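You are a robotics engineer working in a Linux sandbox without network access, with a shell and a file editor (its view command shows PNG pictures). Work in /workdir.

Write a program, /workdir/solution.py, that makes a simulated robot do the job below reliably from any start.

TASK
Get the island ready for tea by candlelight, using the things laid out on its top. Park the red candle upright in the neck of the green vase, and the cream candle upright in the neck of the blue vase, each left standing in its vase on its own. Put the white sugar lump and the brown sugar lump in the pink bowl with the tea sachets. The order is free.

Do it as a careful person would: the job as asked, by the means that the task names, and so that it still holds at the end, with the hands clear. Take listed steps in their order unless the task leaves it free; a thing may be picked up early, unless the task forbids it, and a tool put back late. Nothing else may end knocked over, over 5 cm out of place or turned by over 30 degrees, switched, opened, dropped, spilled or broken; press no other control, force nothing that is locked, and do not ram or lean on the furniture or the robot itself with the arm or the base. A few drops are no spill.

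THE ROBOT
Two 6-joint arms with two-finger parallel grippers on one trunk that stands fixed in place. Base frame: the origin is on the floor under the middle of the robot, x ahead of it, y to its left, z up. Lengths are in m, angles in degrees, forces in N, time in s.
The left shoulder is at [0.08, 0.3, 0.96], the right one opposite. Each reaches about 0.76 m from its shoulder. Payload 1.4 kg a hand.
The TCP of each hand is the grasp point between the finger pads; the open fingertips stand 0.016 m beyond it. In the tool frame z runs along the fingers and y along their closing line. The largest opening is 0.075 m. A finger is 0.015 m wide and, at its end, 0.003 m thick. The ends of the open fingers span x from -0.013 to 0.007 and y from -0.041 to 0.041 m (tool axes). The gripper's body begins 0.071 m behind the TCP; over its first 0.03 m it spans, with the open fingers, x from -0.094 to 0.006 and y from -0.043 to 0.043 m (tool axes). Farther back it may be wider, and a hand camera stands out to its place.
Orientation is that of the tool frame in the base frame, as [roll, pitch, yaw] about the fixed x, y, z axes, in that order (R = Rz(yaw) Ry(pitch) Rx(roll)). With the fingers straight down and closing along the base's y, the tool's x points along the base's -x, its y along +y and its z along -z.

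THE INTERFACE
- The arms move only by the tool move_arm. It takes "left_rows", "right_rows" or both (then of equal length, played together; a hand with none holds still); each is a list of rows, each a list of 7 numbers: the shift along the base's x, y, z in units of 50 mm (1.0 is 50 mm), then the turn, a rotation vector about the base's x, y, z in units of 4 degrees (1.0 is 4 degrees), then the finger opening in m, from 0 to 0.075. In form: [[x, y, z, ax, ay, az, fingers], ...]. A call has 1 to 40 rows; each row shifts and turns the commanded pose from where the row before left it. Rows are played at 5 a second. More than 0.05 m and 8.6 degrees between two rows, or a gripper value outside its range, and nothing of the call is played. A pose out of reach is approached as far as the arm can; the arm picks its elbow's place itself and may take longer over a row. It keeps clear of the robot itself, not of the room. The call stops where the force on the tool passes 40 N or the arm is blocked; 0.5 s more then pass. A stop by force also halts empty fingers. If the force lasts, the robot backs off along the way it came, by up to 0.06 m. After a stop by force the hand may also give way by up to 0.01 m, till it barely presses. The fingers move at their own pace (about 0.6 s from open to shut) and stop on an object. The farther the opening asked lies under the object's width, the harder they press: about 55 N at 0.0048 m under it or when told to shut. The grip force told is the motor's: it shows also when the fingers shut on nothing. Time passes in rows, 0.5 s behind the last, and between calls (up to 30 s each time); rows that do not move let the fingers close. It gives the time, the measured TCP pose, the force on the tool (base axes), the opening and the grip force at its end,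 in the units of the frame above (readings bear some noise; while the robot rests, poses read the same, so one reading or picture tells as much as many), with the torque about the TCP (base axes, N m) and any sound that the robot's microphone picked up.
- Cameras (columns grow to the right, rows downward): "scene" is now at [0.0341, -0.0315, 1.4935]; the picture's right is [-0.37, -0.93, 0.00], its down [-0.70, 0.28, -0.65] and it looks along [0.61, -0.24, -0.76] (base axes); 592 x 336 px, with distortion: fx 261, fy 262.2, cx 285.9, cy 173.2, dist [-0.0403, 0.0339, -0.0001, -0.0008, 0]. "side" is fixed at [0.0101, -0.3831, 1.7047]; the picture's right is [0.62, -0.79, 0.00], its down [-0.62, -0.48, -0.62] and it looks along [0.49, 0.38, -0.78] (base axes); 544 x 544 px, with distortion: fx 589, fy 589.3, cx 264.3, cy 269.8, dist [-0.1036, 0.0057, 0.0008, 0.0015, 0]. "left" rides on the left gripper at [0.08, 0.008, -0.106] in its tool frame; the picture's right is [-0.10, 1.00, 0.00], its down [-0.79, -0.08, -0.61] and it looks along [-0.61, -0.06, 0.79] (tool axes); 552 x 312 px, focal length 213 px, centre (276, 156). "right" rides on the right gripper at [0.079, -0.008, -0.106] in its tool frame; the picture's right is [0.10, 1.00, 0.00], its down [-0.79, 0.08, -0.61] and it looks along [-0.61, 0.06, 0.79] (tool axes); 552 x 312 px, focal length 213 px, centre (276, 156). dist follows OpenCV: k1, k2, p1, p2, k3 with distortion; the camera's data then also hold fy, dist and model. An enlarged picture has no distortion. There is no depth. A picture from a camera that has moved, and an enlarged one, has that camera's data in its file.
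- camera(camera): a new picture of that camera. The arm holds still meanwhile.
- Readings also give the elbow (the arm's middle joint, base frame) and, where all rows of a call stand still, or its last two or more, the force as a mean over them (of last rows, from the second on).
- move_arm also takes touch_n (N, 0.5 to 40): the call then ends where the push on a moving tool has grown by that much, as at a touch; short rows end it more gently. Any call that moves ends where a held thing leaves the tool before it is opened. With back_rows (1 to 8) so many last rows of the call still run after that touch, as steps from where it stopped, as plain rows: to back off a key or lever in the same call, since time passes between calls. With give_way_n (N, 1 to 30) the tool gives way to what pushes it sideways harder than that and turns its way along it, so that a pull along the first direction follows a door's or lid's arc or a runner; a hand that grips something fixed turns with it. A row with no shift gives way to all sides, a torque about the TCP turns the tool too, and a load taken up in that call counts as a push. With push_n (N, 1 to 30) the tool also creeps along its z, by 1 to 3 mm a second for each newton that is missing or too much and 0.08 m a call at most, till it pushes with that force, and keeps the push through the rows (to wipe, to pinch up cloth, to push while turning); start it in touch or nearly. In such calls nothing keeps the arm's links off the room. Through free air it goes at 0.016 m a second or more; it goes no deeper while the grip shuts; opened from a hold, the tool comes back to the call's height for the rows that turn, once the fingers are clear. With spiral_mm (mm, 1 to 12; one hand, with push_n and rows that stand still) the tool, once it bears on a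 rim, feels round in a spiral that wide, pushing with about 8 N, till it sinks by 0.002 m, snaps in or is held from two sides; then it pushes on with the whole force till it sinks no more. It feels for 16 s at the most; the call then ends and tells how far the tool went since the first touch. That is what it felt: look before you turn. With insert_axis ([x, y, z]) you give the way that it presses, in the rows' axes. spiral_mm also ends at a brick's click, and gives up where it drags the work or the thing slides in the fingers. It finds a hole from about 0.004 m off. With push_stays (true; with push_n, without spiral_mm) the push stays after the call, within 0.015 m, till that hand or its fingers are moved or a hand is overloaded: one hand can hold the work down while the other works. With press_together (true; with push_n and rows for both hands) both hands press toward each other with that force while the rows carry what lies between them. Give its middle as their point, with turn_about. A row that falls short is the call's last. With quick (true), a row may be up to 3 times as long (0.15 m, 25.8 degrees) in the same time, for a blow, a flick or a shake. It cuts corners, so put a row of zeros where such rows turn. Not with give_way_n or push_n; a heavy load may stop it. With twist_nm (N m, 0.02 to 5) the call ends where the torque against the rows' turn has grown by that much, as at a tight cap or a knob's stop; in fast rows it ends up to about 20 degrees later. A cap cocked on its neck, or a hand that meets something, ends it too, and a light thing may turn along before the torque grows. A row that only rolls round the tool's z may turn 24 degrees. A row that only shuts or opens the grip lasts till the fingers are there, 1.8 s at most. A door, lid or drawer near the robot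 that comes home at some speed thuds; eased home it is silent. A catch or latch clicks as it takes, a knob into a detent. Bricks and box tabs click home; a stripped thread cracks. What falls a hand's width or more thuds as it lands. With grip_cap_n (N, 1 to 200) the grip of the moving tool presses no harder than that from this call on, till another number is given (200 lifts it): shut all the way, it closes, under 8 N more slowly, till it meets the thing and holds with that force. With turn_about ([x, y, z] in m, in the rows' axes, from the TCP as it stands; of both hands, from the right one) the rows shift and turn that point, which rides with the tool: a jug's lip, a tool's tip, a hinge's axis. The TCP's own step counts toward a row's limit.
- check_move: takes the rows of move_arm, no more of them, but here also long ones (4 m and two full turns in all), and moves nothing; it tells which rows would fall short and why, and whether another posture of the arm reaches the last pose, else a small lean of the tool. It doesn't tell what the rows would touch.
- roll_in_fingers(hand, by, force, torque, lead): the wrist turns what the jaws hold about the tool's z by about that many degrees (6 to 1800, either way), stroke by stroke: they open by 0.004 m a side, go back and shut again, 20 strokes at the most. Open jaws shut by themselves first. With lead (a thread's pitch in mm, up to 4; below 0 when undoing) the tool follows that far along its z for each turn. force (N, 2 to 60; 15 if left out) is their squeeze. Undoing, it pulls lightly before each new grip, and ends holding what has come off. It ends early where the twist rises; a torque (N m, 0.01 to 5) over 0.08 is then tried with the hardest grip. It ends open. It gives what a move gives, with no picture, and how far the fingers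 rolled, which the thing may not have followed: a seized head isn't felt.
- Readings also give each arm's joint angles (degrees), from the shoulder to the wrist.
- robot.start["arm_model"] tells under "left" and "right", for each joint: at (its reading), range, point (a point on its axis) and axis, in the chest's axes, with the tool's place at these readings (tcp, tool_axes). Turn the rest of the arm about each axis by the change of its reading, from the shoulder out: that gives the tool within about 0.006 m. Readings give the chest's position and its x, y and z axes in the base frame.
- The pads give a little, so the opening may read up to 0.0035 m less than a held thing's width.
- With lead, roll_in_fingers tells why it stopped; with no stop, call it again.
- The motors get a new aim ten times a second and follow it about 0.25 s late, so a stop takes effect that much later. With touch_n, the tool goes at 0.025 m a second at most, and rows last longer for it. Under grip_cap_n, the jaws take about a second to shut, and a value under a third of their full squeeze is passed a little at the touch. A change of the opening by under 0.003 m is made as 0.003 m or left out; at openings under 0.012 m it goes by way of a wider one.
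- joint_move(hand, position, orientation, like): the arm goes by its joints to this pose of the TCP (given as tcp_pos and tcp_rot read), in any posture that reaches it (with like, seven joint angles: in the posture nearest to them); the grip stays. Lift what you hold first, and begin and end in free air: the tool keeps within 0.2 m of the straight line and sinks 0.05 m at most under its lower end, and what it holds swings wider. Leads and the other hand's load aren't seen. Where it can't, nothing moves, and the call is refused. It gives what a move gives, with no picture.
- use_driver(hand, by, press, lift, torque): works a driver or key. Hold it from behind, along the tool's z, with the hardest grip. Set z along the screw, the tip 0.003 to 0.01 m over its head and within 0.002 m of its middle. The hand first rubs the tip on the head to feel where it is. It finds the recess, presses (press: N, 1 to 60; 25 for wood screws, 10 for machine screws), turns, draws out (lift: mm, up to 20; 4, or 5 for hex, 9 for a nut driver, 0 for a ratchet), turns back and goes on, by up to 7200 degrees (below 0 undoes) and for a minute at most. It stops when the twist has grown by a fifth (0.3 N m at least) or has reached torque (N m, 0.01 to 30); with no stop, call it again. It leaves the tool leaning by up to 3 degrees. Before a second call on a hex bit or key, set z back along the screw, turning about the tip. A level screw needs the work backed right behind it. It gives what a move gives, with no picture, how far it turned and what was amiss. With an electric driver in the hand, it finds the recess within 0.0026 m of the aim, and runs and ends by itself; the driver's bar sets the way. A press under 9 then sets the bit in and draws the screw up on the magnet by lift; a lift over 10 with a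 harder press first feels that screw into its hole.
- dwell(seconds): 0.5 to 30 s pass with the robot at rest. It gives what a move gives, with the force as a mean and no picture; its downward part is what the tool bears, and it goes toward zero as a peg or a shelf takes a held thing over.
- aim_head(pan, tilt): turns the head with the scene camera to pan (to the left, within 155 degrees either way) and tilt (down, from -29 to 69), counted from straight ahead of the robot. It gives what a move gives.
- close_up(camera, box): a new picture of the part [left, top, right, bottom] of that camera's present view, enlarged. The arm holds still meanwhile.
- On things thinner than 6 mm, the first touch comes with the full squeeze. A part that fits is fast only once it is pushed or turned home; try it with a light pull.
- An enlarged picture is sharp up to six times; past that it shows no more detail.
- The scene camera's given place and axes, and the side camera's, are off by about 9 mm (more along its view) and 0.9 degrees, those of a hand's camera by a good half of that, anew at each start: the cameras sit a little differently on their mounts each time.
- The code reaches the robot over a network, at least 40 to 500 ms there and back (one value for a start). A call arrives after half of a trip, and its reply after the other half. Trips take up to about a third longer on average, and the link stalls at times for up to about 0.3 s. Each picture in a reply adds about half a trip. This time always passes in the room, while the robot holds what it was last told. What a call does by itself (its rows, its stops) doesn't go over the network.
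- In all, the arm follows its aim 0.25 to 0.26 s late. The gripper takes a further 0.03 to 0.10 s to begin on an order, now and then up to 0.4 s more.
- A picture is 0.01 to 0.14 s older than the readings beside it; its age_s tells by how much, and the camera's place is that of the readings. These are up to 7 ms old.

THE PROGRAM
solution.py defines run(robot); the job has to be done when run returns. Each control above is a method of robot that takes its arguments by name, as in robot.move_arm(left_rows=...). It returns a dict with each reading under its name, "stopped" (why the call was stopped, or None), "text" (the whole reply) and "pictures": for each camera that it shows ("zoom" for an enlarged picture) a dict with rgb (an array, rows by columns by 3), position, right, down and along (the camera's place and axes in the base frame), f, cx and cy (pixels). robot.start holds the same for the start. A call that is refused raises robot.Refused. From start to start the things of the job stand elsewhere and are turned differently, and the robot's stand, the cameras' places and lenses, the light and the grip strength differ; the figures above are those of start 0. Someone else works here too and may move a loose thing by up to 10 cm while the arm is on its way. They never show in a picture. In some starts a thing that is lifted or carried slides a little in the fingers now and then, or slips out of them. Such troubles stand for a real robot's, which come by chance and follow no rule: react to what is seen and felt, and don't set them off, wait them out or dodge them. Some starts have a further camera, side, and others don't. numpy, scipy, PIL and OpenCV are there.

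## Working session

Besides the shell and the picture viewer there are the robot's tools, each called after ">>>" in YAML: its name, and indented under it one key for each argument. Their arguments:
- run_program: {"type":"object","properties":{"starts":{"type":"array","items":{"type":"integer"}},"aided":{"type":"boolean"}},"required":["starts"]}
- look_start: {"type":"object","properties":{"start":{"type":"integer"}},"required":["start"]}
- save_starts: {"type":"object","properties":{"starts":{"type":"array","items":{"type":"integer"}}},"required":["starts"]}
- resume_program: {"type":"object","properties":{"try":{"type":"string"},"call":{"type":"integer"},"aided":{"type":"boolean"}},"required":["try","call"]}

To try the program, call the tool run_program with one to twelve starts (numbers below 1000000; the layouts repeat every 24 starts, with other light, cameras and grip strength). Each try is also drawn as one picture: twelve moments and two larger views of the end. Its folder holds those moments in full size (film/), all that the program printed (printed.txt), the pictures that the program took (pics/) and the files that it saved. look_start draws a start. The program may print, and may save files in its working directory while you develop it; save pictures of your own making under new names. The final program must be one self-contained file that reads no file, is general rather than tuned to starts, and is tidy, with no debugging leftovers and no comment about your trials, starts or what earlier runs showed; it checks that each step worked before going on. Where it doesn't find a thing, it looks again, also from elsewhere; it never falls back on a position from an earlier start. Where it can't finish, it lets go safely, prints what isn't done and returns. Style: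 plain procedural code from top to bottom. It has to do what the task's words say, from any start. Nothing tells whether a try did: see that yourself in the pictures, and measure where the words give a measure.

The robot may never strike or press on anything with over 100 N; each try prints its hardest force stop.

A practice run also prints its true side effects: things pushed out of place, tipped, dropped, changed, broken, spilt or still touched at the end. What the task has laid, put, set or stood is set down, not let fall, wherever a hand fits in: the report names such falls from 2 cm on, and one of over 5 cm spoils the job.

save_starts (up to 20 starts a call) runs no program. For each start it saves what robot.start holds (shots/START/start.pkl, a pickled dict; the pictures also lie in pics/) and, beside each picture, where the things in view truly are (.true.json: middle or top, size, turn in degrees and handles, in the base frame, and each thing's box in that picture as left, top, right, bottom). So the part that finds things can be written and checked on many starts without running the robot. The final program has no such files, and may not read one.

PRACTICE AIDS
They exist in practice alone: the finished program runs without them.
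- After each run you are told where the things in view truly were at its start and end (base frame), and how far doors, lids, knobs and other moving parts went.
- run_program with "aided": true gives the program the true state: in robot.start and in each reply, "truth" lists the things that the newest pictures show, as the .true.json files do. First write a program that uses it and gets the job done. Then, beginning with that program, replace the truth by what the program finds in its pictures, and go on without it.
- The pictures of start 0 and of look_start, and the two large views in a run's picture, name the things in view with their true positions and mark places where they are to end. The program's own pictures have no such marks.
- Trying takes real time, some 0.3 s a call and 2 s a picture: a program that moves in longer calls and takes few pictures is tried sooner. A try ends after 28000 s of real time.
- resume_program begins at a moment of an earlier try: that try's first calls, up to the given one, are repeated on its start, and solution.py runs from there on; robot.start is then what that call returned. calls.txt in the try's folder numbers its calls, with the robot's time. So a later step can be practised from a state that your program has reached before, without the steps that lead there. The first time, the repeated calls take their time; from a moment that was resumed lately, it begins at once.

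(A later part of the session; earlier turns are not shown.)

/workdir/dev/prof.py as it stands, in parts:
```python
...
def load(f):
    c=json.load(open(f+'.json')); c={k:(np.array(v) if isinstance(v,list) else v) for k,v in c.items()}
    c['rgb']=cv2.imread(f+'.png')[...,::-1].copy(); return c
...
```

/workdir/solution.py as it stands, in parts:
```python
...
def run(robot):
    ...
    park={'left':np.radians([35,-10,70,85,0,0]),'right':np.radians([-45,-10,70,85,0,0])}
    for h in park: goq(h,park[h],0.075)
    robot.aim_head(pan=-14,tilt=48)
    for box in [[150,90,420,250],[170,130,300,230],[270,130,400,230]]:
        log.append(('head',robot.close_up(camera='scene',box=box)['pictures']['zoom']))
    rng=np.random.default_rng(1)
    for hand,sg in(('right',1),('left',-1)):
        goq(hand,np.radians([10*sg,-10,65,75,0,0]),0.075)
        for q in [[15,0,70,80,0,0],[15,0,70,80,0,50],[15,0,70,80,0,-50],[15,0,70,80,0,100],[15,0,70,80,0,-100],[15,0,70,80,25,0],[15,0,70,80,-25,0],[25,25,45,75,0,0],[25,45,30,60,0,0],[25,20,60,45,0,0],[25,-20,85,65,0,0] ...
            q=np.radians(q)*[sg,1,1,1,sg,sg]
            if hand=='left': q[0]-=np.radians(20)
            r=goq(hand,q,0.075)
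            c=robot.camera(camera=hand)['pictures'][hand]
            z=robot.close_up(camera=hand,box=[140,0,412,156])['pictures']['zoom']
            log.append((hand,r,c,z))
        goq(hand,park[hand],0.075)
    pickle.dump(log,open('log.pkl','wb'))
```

View /tmp/v/a.png

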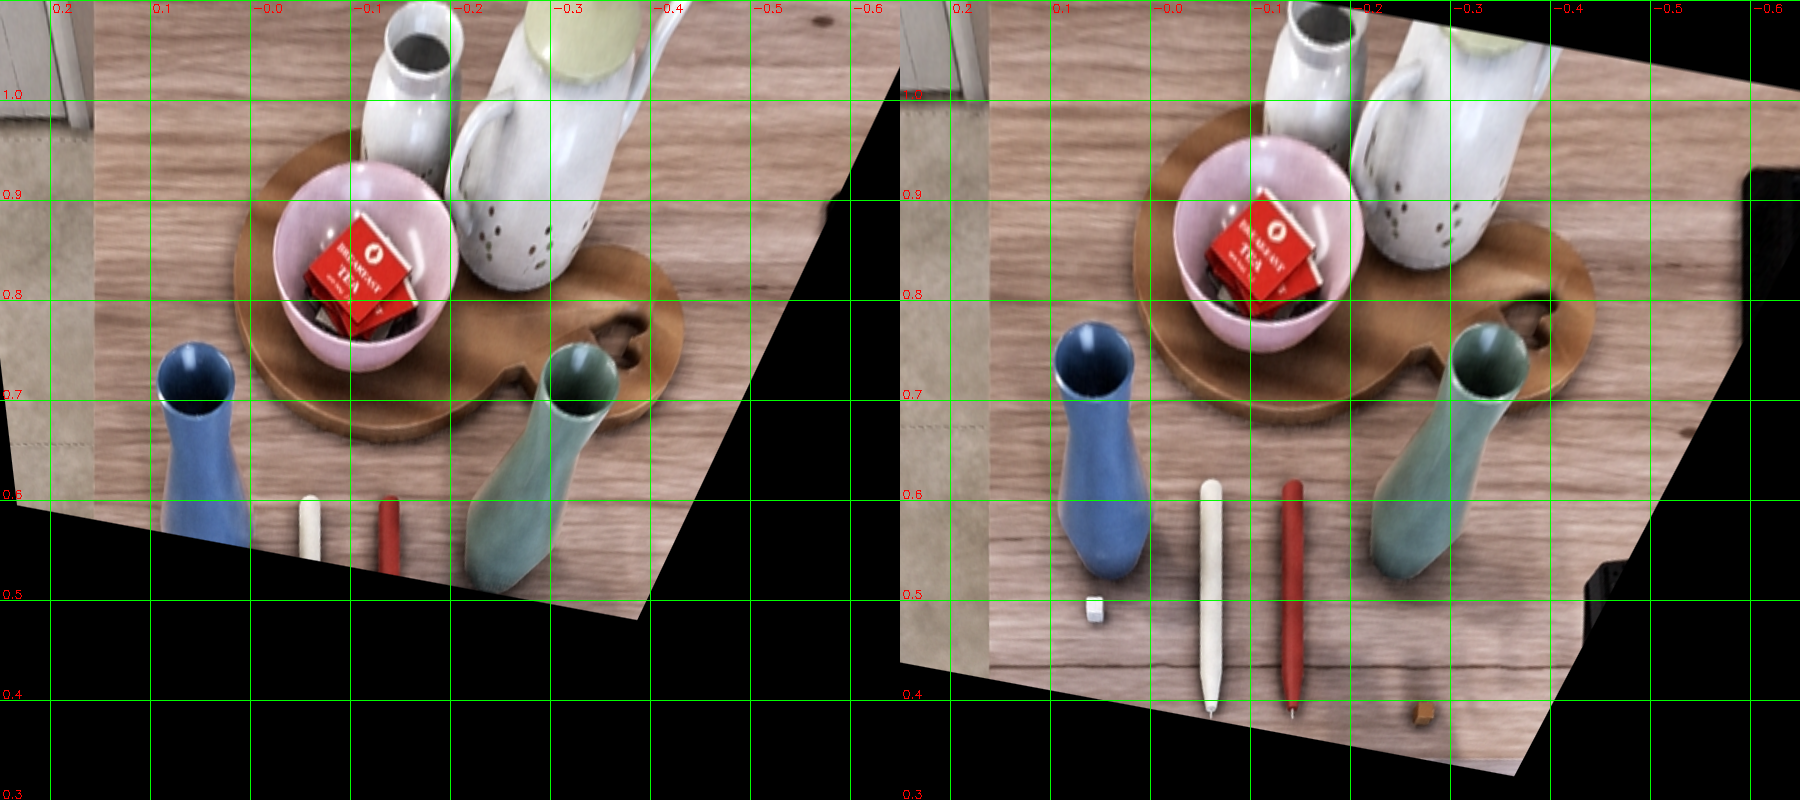

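```bash
cd /workdir; sed -i 's/\[25,45,30,60,0,0\]/[25,39,30,60,0,0]/' solution.py
```

```text
(no output)
```

>>> run_program:
  starts: [24,48,72]

```text
start 24: the program ran to its end; ended at 132 s after 85 calls; force stops 0; side effects: none; picture: runs/005_start24/film.png
truly, at the start (base frame, m): dinner candle middle [0.495, -0.14, 0.92], turned -180.0 degrees; dinner candle middle [0.495, -0.06, 0.92], turned -180.0 degrees; sugar lump middle [0.485, 0.054, 0.917], turned 90.0 degrees; tea bowl middle [0.768, -0.105, 0.955], turned 180.0 degrees; brown sugar lump middle [0.383, -0.27, 0.917], turned -94.0 degrees; vase middle [0.55, -0.25, 0.99], turned -180.0 degrees; vase middle [0.55, 0.04, 0.99], turned -180.0 degrees; near island cupboard door middle [0.375, -0.175, 0.508], turned to 0.0 degrees (shut 0.0, open 100.0)
truly, at the end (base frame, m): dinner candle middle [0.495, -0.14, 0.92], turned -180.0 degrees; vase top [0.55, -0.25, 0.914], turned -180.0 degrees; dinner candle middle [0.495, -0.06, 0.92], turned -180.0 degrees; vase top [0.55, 0.04, 0.914], turned -180.0 degrees; sugar lump middle [0.485, 0.054, 0.917], turned 90.0 degrees; tea bowl middle [0.768, -0.105, 0.955], turned 180.0 degrees; brown sugar lump middle [0.383, -0.27, 0.917], turned -94.0 degrees; vase middle [0.55, -0.25, 0.99], turned -180.0 degrees
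truly, parts that move: near island cupboard door turns from 0 (shut) to 100 (open) degrees: 0 at the start, 0 to 0 on the way, 0 at the end
 -0.7, -4.7] None []
right q [25. 25. 45. 75.  0.  0.] qerr [ 0.1 -0.6  0.8 -0.1  0.1  0.4] perr [-2.8 -0.2  0.4] F [-6.9, -3.9, -8.0] None []
right q [25. 39. 30. 60.  0.  0.] qerr [ 0.1  0.3 -1.8  1.3  0.1  0.2] perr [-2.2 -0.1  5. ] F [2.2, 1.5, 1.9] None []
right q [25. 20. 60. 45.  0.  0.] qerr [ 0.1  0.8 -0.4  0.2  0.4  0.3] perr [ 2.2  0.8 -4.7] F [7.4, 3.5, 4.9] None []
right q [ 25. -20.  85.  65.   0.   0.] qerr [ 0.5 -0.3 -0.3 -0.1  0.3  0.1] perr [-1.2  1.4  3.4] F [1.4, 1.1, 0.8] None []
right q [15.  0. 70. 80.  0.  0.] qerr [ 0.4 -0.3  0.3 -0.   0.5  0.2] perr [-1.5  0.6  0.3] F [0.7, 2.9, 2.7] None []
right q [-45. -10.  70.  85.   0.   0.] qerr [ 0.7 -0.1  0.3 -0.5  0.9  0.5] perr [ 1.3 -0.1 -0.1] F [1.3, 0.4, 3.4] None []
left q [-10. -10.  65.  75.   0.   0.] qerr [ 0.   0.2 -0.5  0.9  0.1 -0.2] perr [-2.  -0.  -0.7] F [-1.3, 1.3, -4.9] None []
left q [-35.   0.  70.  80.  -0.  -0.] qerr [ 0.5 -0.3 -0.6 -0.   0.3  0.1] perr [1.1 1.3 4.9] F [1.8, -0.3, 2.9] None []
left q [-35.   0.  70.  80.  -0. -50.] qerr [-0.1  0.   0.   0.  -0.1  0.4] perr [-0.2  0.3 -0.5] F [1.5, -0.4, 2.9] None []
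left q [-35.   0.  70.  80.  -0.  50.] qerr [ 0.1  0.   0.2  0.1  0.1 -0.2] perr [-0.6  0.6 -1.2] F [-3.5, 2.3, -5.1] None []
left q [ -35.    0.   70.   80.   -0. -100.] qerr [-0.   0.2 -0.2  0.2 -0.1  0.6] perr [-0.   0.1 -0.5] F [1.0, -1.4, 1.7] None []
left q [-35.   0.  70.  80.  -0. 100.] qerr [-0.1  0.1 -0.2  0.2 -0.1 -0.6] perr [-0.6 -0.   0.1] F [4.2, -1.0, 5.4] None []
left q [-35.   0.  70.  80. -25.  -0.] qerr [ 0.   0.2 -0.2  0.3  0.5  0.6] perr [-0.4 -0.7 -0.6] F [1.8, -1.0, 1.4] None []
left q [-35.   0.  70.  80.  25.  -0.] qerr [ 0.1  0.1 -0.2  0.1 -0.1  0.3] perr [0.7 0.5 0.3] F [0.0, 1.0, 0.0] None []
left q [-45.  25.  45.  75.  -0.  -0.] qerr [ 0.5 -0.9  1.2 -0.2  0.7  0.3] perr [-0.9  3.9  1. ] F [-6.0, 6.8, -7.0] None []
left q [-45.  39.  30.  60.  -0.  -0.] qerr [ 0.2  0.1 -0.1 -0.1  0.3  0.1] perr [1.5 0.7 0.1] F [4.7, -6.0, 5.4] None []
left q [-45.  20.  60.  45.  -0.  -0.] qerr [ 0.1  1.  -0.7  0.7  0.1  0.1] perr [ 1.6 -0.5 -5.6] F [6.7, -5.2, 5.7] None []
left q [-45. -20.  85.  65.  -0.  -0.] qerr [ 0.   0.4 -0.6 -0.5  0.2  0.1] perr [ 2.2 -2.7  3.7] F [0.8, -1.4, 3.4] None []
left q [-35.   0.  70.  80.  -0.  -0.] qerr [ 0.1 -0.5  0.3 -0.   0.4  0.5] perr [-1.5  1.1  0.9] F [0.6, -1.0, -0.1] None []
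left q [ 35. -10.  70.  85.   0.   0.] qerr [-0.   0.7 -0.1  0.   0.2  0.2] perr [ 2.2  1.  -2.4] F [2.1, 0.3, -1.2] None []

start 48: the program ran to its end; ended at 121 s after 85 calls; force stops 0; side effects: none; picture: runs/005_start48/film.png
truly, at the start (base frame, m): dinner candle middle [0.495, -0.14, 0.92], turned -180.0 degrees; dinner candle middle [0.495, -0.06, 0.92], turned -180.0 degrees; vase top [0.55, 0.04, 0.914], turned -180.0 degrees; sugar lump middle [0.485, 0.054, 0.917], turned 90.0 degrees; tea bowl middle [0.768, -0.105, 0.955], turned 180.0 degrees; brown sugar lump middle [0.383, -0.27, 0.917], turned -94.0 degrees; vase middle [0.55, -0.25, 0.99], turned -180.0 degrees; vase middle [0.55, 0.04, 0.99], turned -180.0 degrees; near island cupboard door middle [0.375, -0.175, 0.508], turned to 0.0 degrees (shut 0.0, open 100.0)
truly, at the end (base frame, m): dinner candle middle [0.495, -0.14, 0.92], turned -180.0 degrees; dinner candle middle [0.495, -0.06, 0.92], turned -180.0 degrees; vase top [0.55, 0.04, 0.914], turned -180.0 degrees; sugar lump middle [0.485, 0.054, 0.917], turned 90.0 degrees; tea bowl middle [0.768, -0.105, 0.955], turned 180.0 degrees; brown sugar lump middle [0.383, -0.27, 0.917], turned -94.0 degrees; vase middle [0.55, -0.25, 0.99], turned -180.0 degrees
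truly, parts that move: near island cupboard door turns from 0 (shut) to 100 (open) degrees: 0 at the start, 0 to 0 on the way, 0 at the end
] None []
right q [25. 25. 45. 75.  0.  0.] qerr [-0.3 -0.8  1.1 -0.1 -0.3  0.3] perr [-2.9 -2.4  0.3] F [-6.6, -3.5, -7.8] None []
right q [25. 39. 30. 60.  0.  0.] qerr [-0.  -1.1  1.3 -0.2 -0.   0.2] perr [-3.2 -1.7  2.6] F [-8.7, -5.3, -7.0] None []
right q [25. 20. 60. 45.  0.  0.] qerr [-0.1  0.6 -0.2  0.3  0.1  0.1] perr [ 1.4 -0.4 -4.6] F [8.1, 3.4, 6.0] None []
right q [ 25. -20.  85.  65.   0.   0.] qerr [ 0.3 -0.2 -0.1 -0.7  0.3 -0. ] perr [1.3 1.1 3.4] F [3.3, -1.3, 4.1] None []
right q [15.  0. 70. 80.  0.  0.] qerr [ 0.6 -0.6  0.6 -0.2  0.8  0.3] perr [-2.2  0.8  0.6] F [-0.5, 0.9, -2.3] None []
right q [-45. -10.  70.  85.   0.   0.] qerr [ 0.4  0.5 -0.2  0.1  0.4  0.4] perr [ 1.8 -0.5 -1.2] F [0.6, 2.8, -6.2] None []
left q [-10. -10.  65.  75.   0.   0.] qerr [-0.1  0.6 -0.7  0.7 -0.  -0.4] perr [ 0.2 -0.6 -0.8] F [-2.4, 1.8, -6.4] None []
left q [-35.   0.  70.  80.  -0.  -0.] qerr [-0.2 -0.5  0.2 -0.7 -0.1 -0.5] perr [ 0.3 -1.5  2.5] F [1.3, 0.7, 3.1] None []
left q [-35.   0.  70.  80.  -0. -50.] qerr [ 0.1 -0.1  0.1  0.1  0.1  0.2] perr [-0.7  0.6 -0. ] F [-1.2, 0.8, -2.9] None []
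left q [-35.   0.  70.  80.  -0.  50.] qerr [ 0.1 -0.   0.   0.  -0.  -0.4] perr [-0.4  0.4 -0.1] F [1.7, -1.3, 3.0] None []
left q [ -35.    0.   70.   80.   -0. -100.] qerr [-0.1 -0.   0.2  0.  -0.   0.1] perr [-0.5  0.  -1.3] F [-2.4, 0.6, -3.7] None []
left q [-35.   0.  70.  80.  -0. 100.] qerr [ 0.1  0.1 -0.1 -0.   0.1 -0.4] perr [ 0.4  0.2 -0. ] F [2.5, -1.3, 3.6] None []
left q [-35.   0.  70.  80. -25.  -0.] qerr [-0.   0.1  0.1  0.   0.5  0.7] perr [-0.4 -1.  -1. ] F [3.4, -1.6, 5.1] None []
left q [-35.   0.  70.  80.  25.  -0.] qerr [-0.1 -0.1  0.3 -0.1 -0.5  0.2] perr [ 0.5  0.8 -1. ] F [-4.1, 3.1, -5.8] None []
left q [-45.  25.  45.  75.  -0.  -0.] qerr [ 0.1 -1.2  1.7 -0.4  0.4 -0. ] perr [-2.8  2.8  0.1] F [-4.6, 5.8, -7.2] None []
left q [-45.  39.  30.  60.  -0.  -0.] qerr [-0.1 -0.5  0.7 -0.3 -0.1 -0.1] perr [-0.8  0.3  0.8] F [5.3, -4.0, 3.6] None []
left q [-45.  20.  60.  45.  -0.  -0.] qerr [ 0.   0.8 -1.   1.  -0.1 -0.1] perr [ 0.8 -0.4 -3. ] F [5.1, -5.3, 5.2] None []
left q [-45. -20.  85.  65.  -0.  -0.] qerr [-0.3 -0.1 -0.2 -0.7 -0.4 -0.3] perr [ 0.9 -1.8  3.2] F [0.9, -0.2, 1.3] None []
left q [-35.   0.  70.  80.  -0.  -0.] qerr [-0.2 -0.4  0.4 -0.3  0.2  0.1] perr [-1.7 -1.2  0.3] F [-4.9, 3.1, -8.1] None []
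left q [ 35. -10.  70.  85.   0.   0.] qerr [-0.1  0.1 -0.2 -0.2  0.   0.3] perr [1.  0.3 1. ] F [2.8, 0.1, 4.4] None []

start 72: the program ran to its end; ended at 132 s after 85 calls; force stops 0; side effects: none; picture: runs/005_start72/film.png
truly, at the start (base frame, m): dinner candle middle [0.495, -0.14, 0.92], turned -180.0 degrees; dinner candle middle [0.495, -0.06, 0.92], turned -180.0 degrees; vase top [0.55, 0.04, 0.914], turned -180.0 degrees; sugar lump middle [0.485, 0.054, 0.917], turned 90.0 degrees; tea bowl middle [0.768, -0.105, 0.955], turned 180.0 degrees; brown sugar lump middle [0.383, -0.27, 0.917], turned -94.0 degrees; vase middle [0.55, -0.25, 0.99], turned -180.0 degrees; vase middle [0.55, 0.04, 0.99], turned -180.0 degrees; near island cupboard door middle [0.375, -0.175, 0.508], turned to 0.0 degrees (shut 0.0, open 100.0)
truly, at the end (base frame, m): dinner candle middle [0.495, -0.14, 0.92], turned -180.0 degrees; dinner candle middle [0.495, -0.06, 0.92], turned -180.0 degrees; vase top [0.55, 0.04, 0.914], turned -180.0 degrees; sugar lump middle [0.485, 0.054, 0.917], turned 90.0 degrees; tea bowl middle [0.768, -0.105, 0.955], turned 180.0 degrees; brown sugar lump middle [0.383, -0.27, 0.917], turned -94.0 degrees; vase middle [0.55, -0.25, 0.99], turned -180.0 degrees
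truly, parts that move: near island cupboard door turns from 0 (shut) to 100 (open) degrees: 0 at the start, 0 to 0 on the way, 0 at the end
.4, -5.9] None []
right q [25. 25. 45. 75.  0.  0.] qerr [-0.3 -0.7  1.1 -0.1 -0.4  0. ] perr [-2.6 -2.1 -0.6] F [-7.2, -3.6, -7.3] None []
right q [25. 39. 30. 60.  0.  0.] qerr [ 0.1  1.1 -1.8  1.2  0.3  0.2] perr [ 0.7  0.1 -1.6] F [4.9, 2.2, 3.2] None []
right q [25. 20. 60. 45.  0.  0.] qerr [-0.1  0.6 -0.3  0.3  0.1  0.1] perr [ 1.4 -0.4 -4.5] F [5.4, 2.5, 3.7] None []
right q [ 25. -20.  85.  65.   0.   0.] qerr [ 0.  -0.  -0.2 -0.4 -0.1 -0.2] perr [1.1 0.8 2.4] F [0.8, -1.4, -1.0] None []
right q [15.  0. 70. 80.  0.  0.] qerr [ 0.6 -0.6  0.8 -0.5  0.6  0.1] perr [-1.7  1.  -0.2] F [0.2, 0.7, 1.4] None []
right q [-45. -10.  70.  85.   0.   0.] qerr [ 0.1  0.3  0.2 -0.1  0.5  0.1] perr [ 0.6 -1.6 -2.1] F [0.6, 1.1, -3.9] None []
left q [-10. -10.  65.  75.   0.   0.] qerr [ 0.2  0.4 -0.5  1.   0.1 -0.2] perr [-1.4  0.6 -1.4] F [-0.6, 3.3, 0.0] None []
left q [-35.   0.  70.  80.  -0.  -0.] qerr [ 0.2 -0.9  0.5 -0.8  0.1 -0.1] perr [-0.1  0.6  3.3] F [1.7, -0.7, 1.3] None []
left q [-35.   0.  70.  80.  -0. -50.] qerr [ 0.1 -0.3  0.4 -0.1 -0.2  0.2] perr [-0.1  1.5 -0.4] F [1.0, -1.1, 2.0] None []
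left q [-35.   0.  70.  80.  -0.  50.] qerr [-0.   0.1 -0.1  0.2  0.1 -0.2] perr [-0.6 -0.1 -0.2] F [1.2, -0.1, 0.3] None []
left q [ -35.    0.   70.   80.   -0. -100.] qerr [-0.1  0.3 -0.1  0.  -0.1  0.4] perr [ 0.6 -0.9 -1.6] F [-0.9, 2.3, -4.1] None []
left q [-35.   0.  70.  80.  -0. 100.] qerr [ 0.2  0.1 -0.1  0.2  0.1 -0.3] perr [ 0.4  1.3 -0.5] F [-4.2, 1.6, -6.0] None []
left q [-35.   0.  70.  80. -25.  -0.] qerr [ 0.1  0.   0.2 -0.   0.7  0.8] perr [-0.3 -0.6 -1.5] F [1.4, -1.6, 0.5] None []
left q [-35.   0.  70.  80.  25.  -0.] qerr [ 0.  -0.  -0.1 -0.1 -0.4  0.1] perr [1.5 0.6 0.2] F [1.9, -1.3, 2.9] None []
left q [-45.  25.  45.  75.  -0.  -0.] qerr [ 0.1 -0.8  0.9 -0.1  0.3 -0.1] perr [-2.4  2.1  1.2] F [-6.1, 7.0, -7.5] None []
left q [-45.  39.  30.  60.  -0.  -0.] qerr [ 0.  -0.2  0.2 -0.3 -0.1 -0. ] perr [0.5 0.  1.3] F [5.7, -4.6, 4.9] None []
left q [-45.  20.  60.  45.  -0.  -0.] qerr [ 0.1  0.4  0.2  0.  -0.1 -0.1] perr [ 1.4 -0.1 -4.9] F [6.2, -5.2, 4.9] None []
left q [-45. -20.  85.  65.  -0.  -0.] qerr [-0.2 -0.2  0.6 -1.1 -0.2 -0.2] perr [ 1.4 -2.   0.3] F [1.6, -2.2, 4.3] None []
left q [-35.   0.  70.  80.  -0.  -0.] qerr [-0.  -0.7  0.8 -0.4  0.3  0.2] perr [-2.1  0.3 -0.4] F [-4.3, 2.3, -6.6] None []
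left q [ 35. -10.  70.  85.   0.   0.] qerr [ 0.2  0.2  0.  -0.5  0.2  0.3] perr [ 1.8  1.9 -0.3] F [2.1, 1.2, 4.1] None []
```

```bash
cd /workdir; ls runs; python3 - <<'E'
import pickle,cv2,numpy as np
log=pickle.load(open('runs/005_start24/log.pkl','rb'))
ims=[e[2]['rgb'][...,::-1] for e in log if e[0]!='head']
sel=[ims[i] for i in [0,3,5,7,8,9,10,12,16,19,20,21]]
cv2.imwrite('/tmp/v/a.png',np.vstack([np.hstack(sel[r*3:r*3+3]) for r in range(4)]))
E
```

```text
003_start0
004_start0
005_start24
005_start48
005_start72
```

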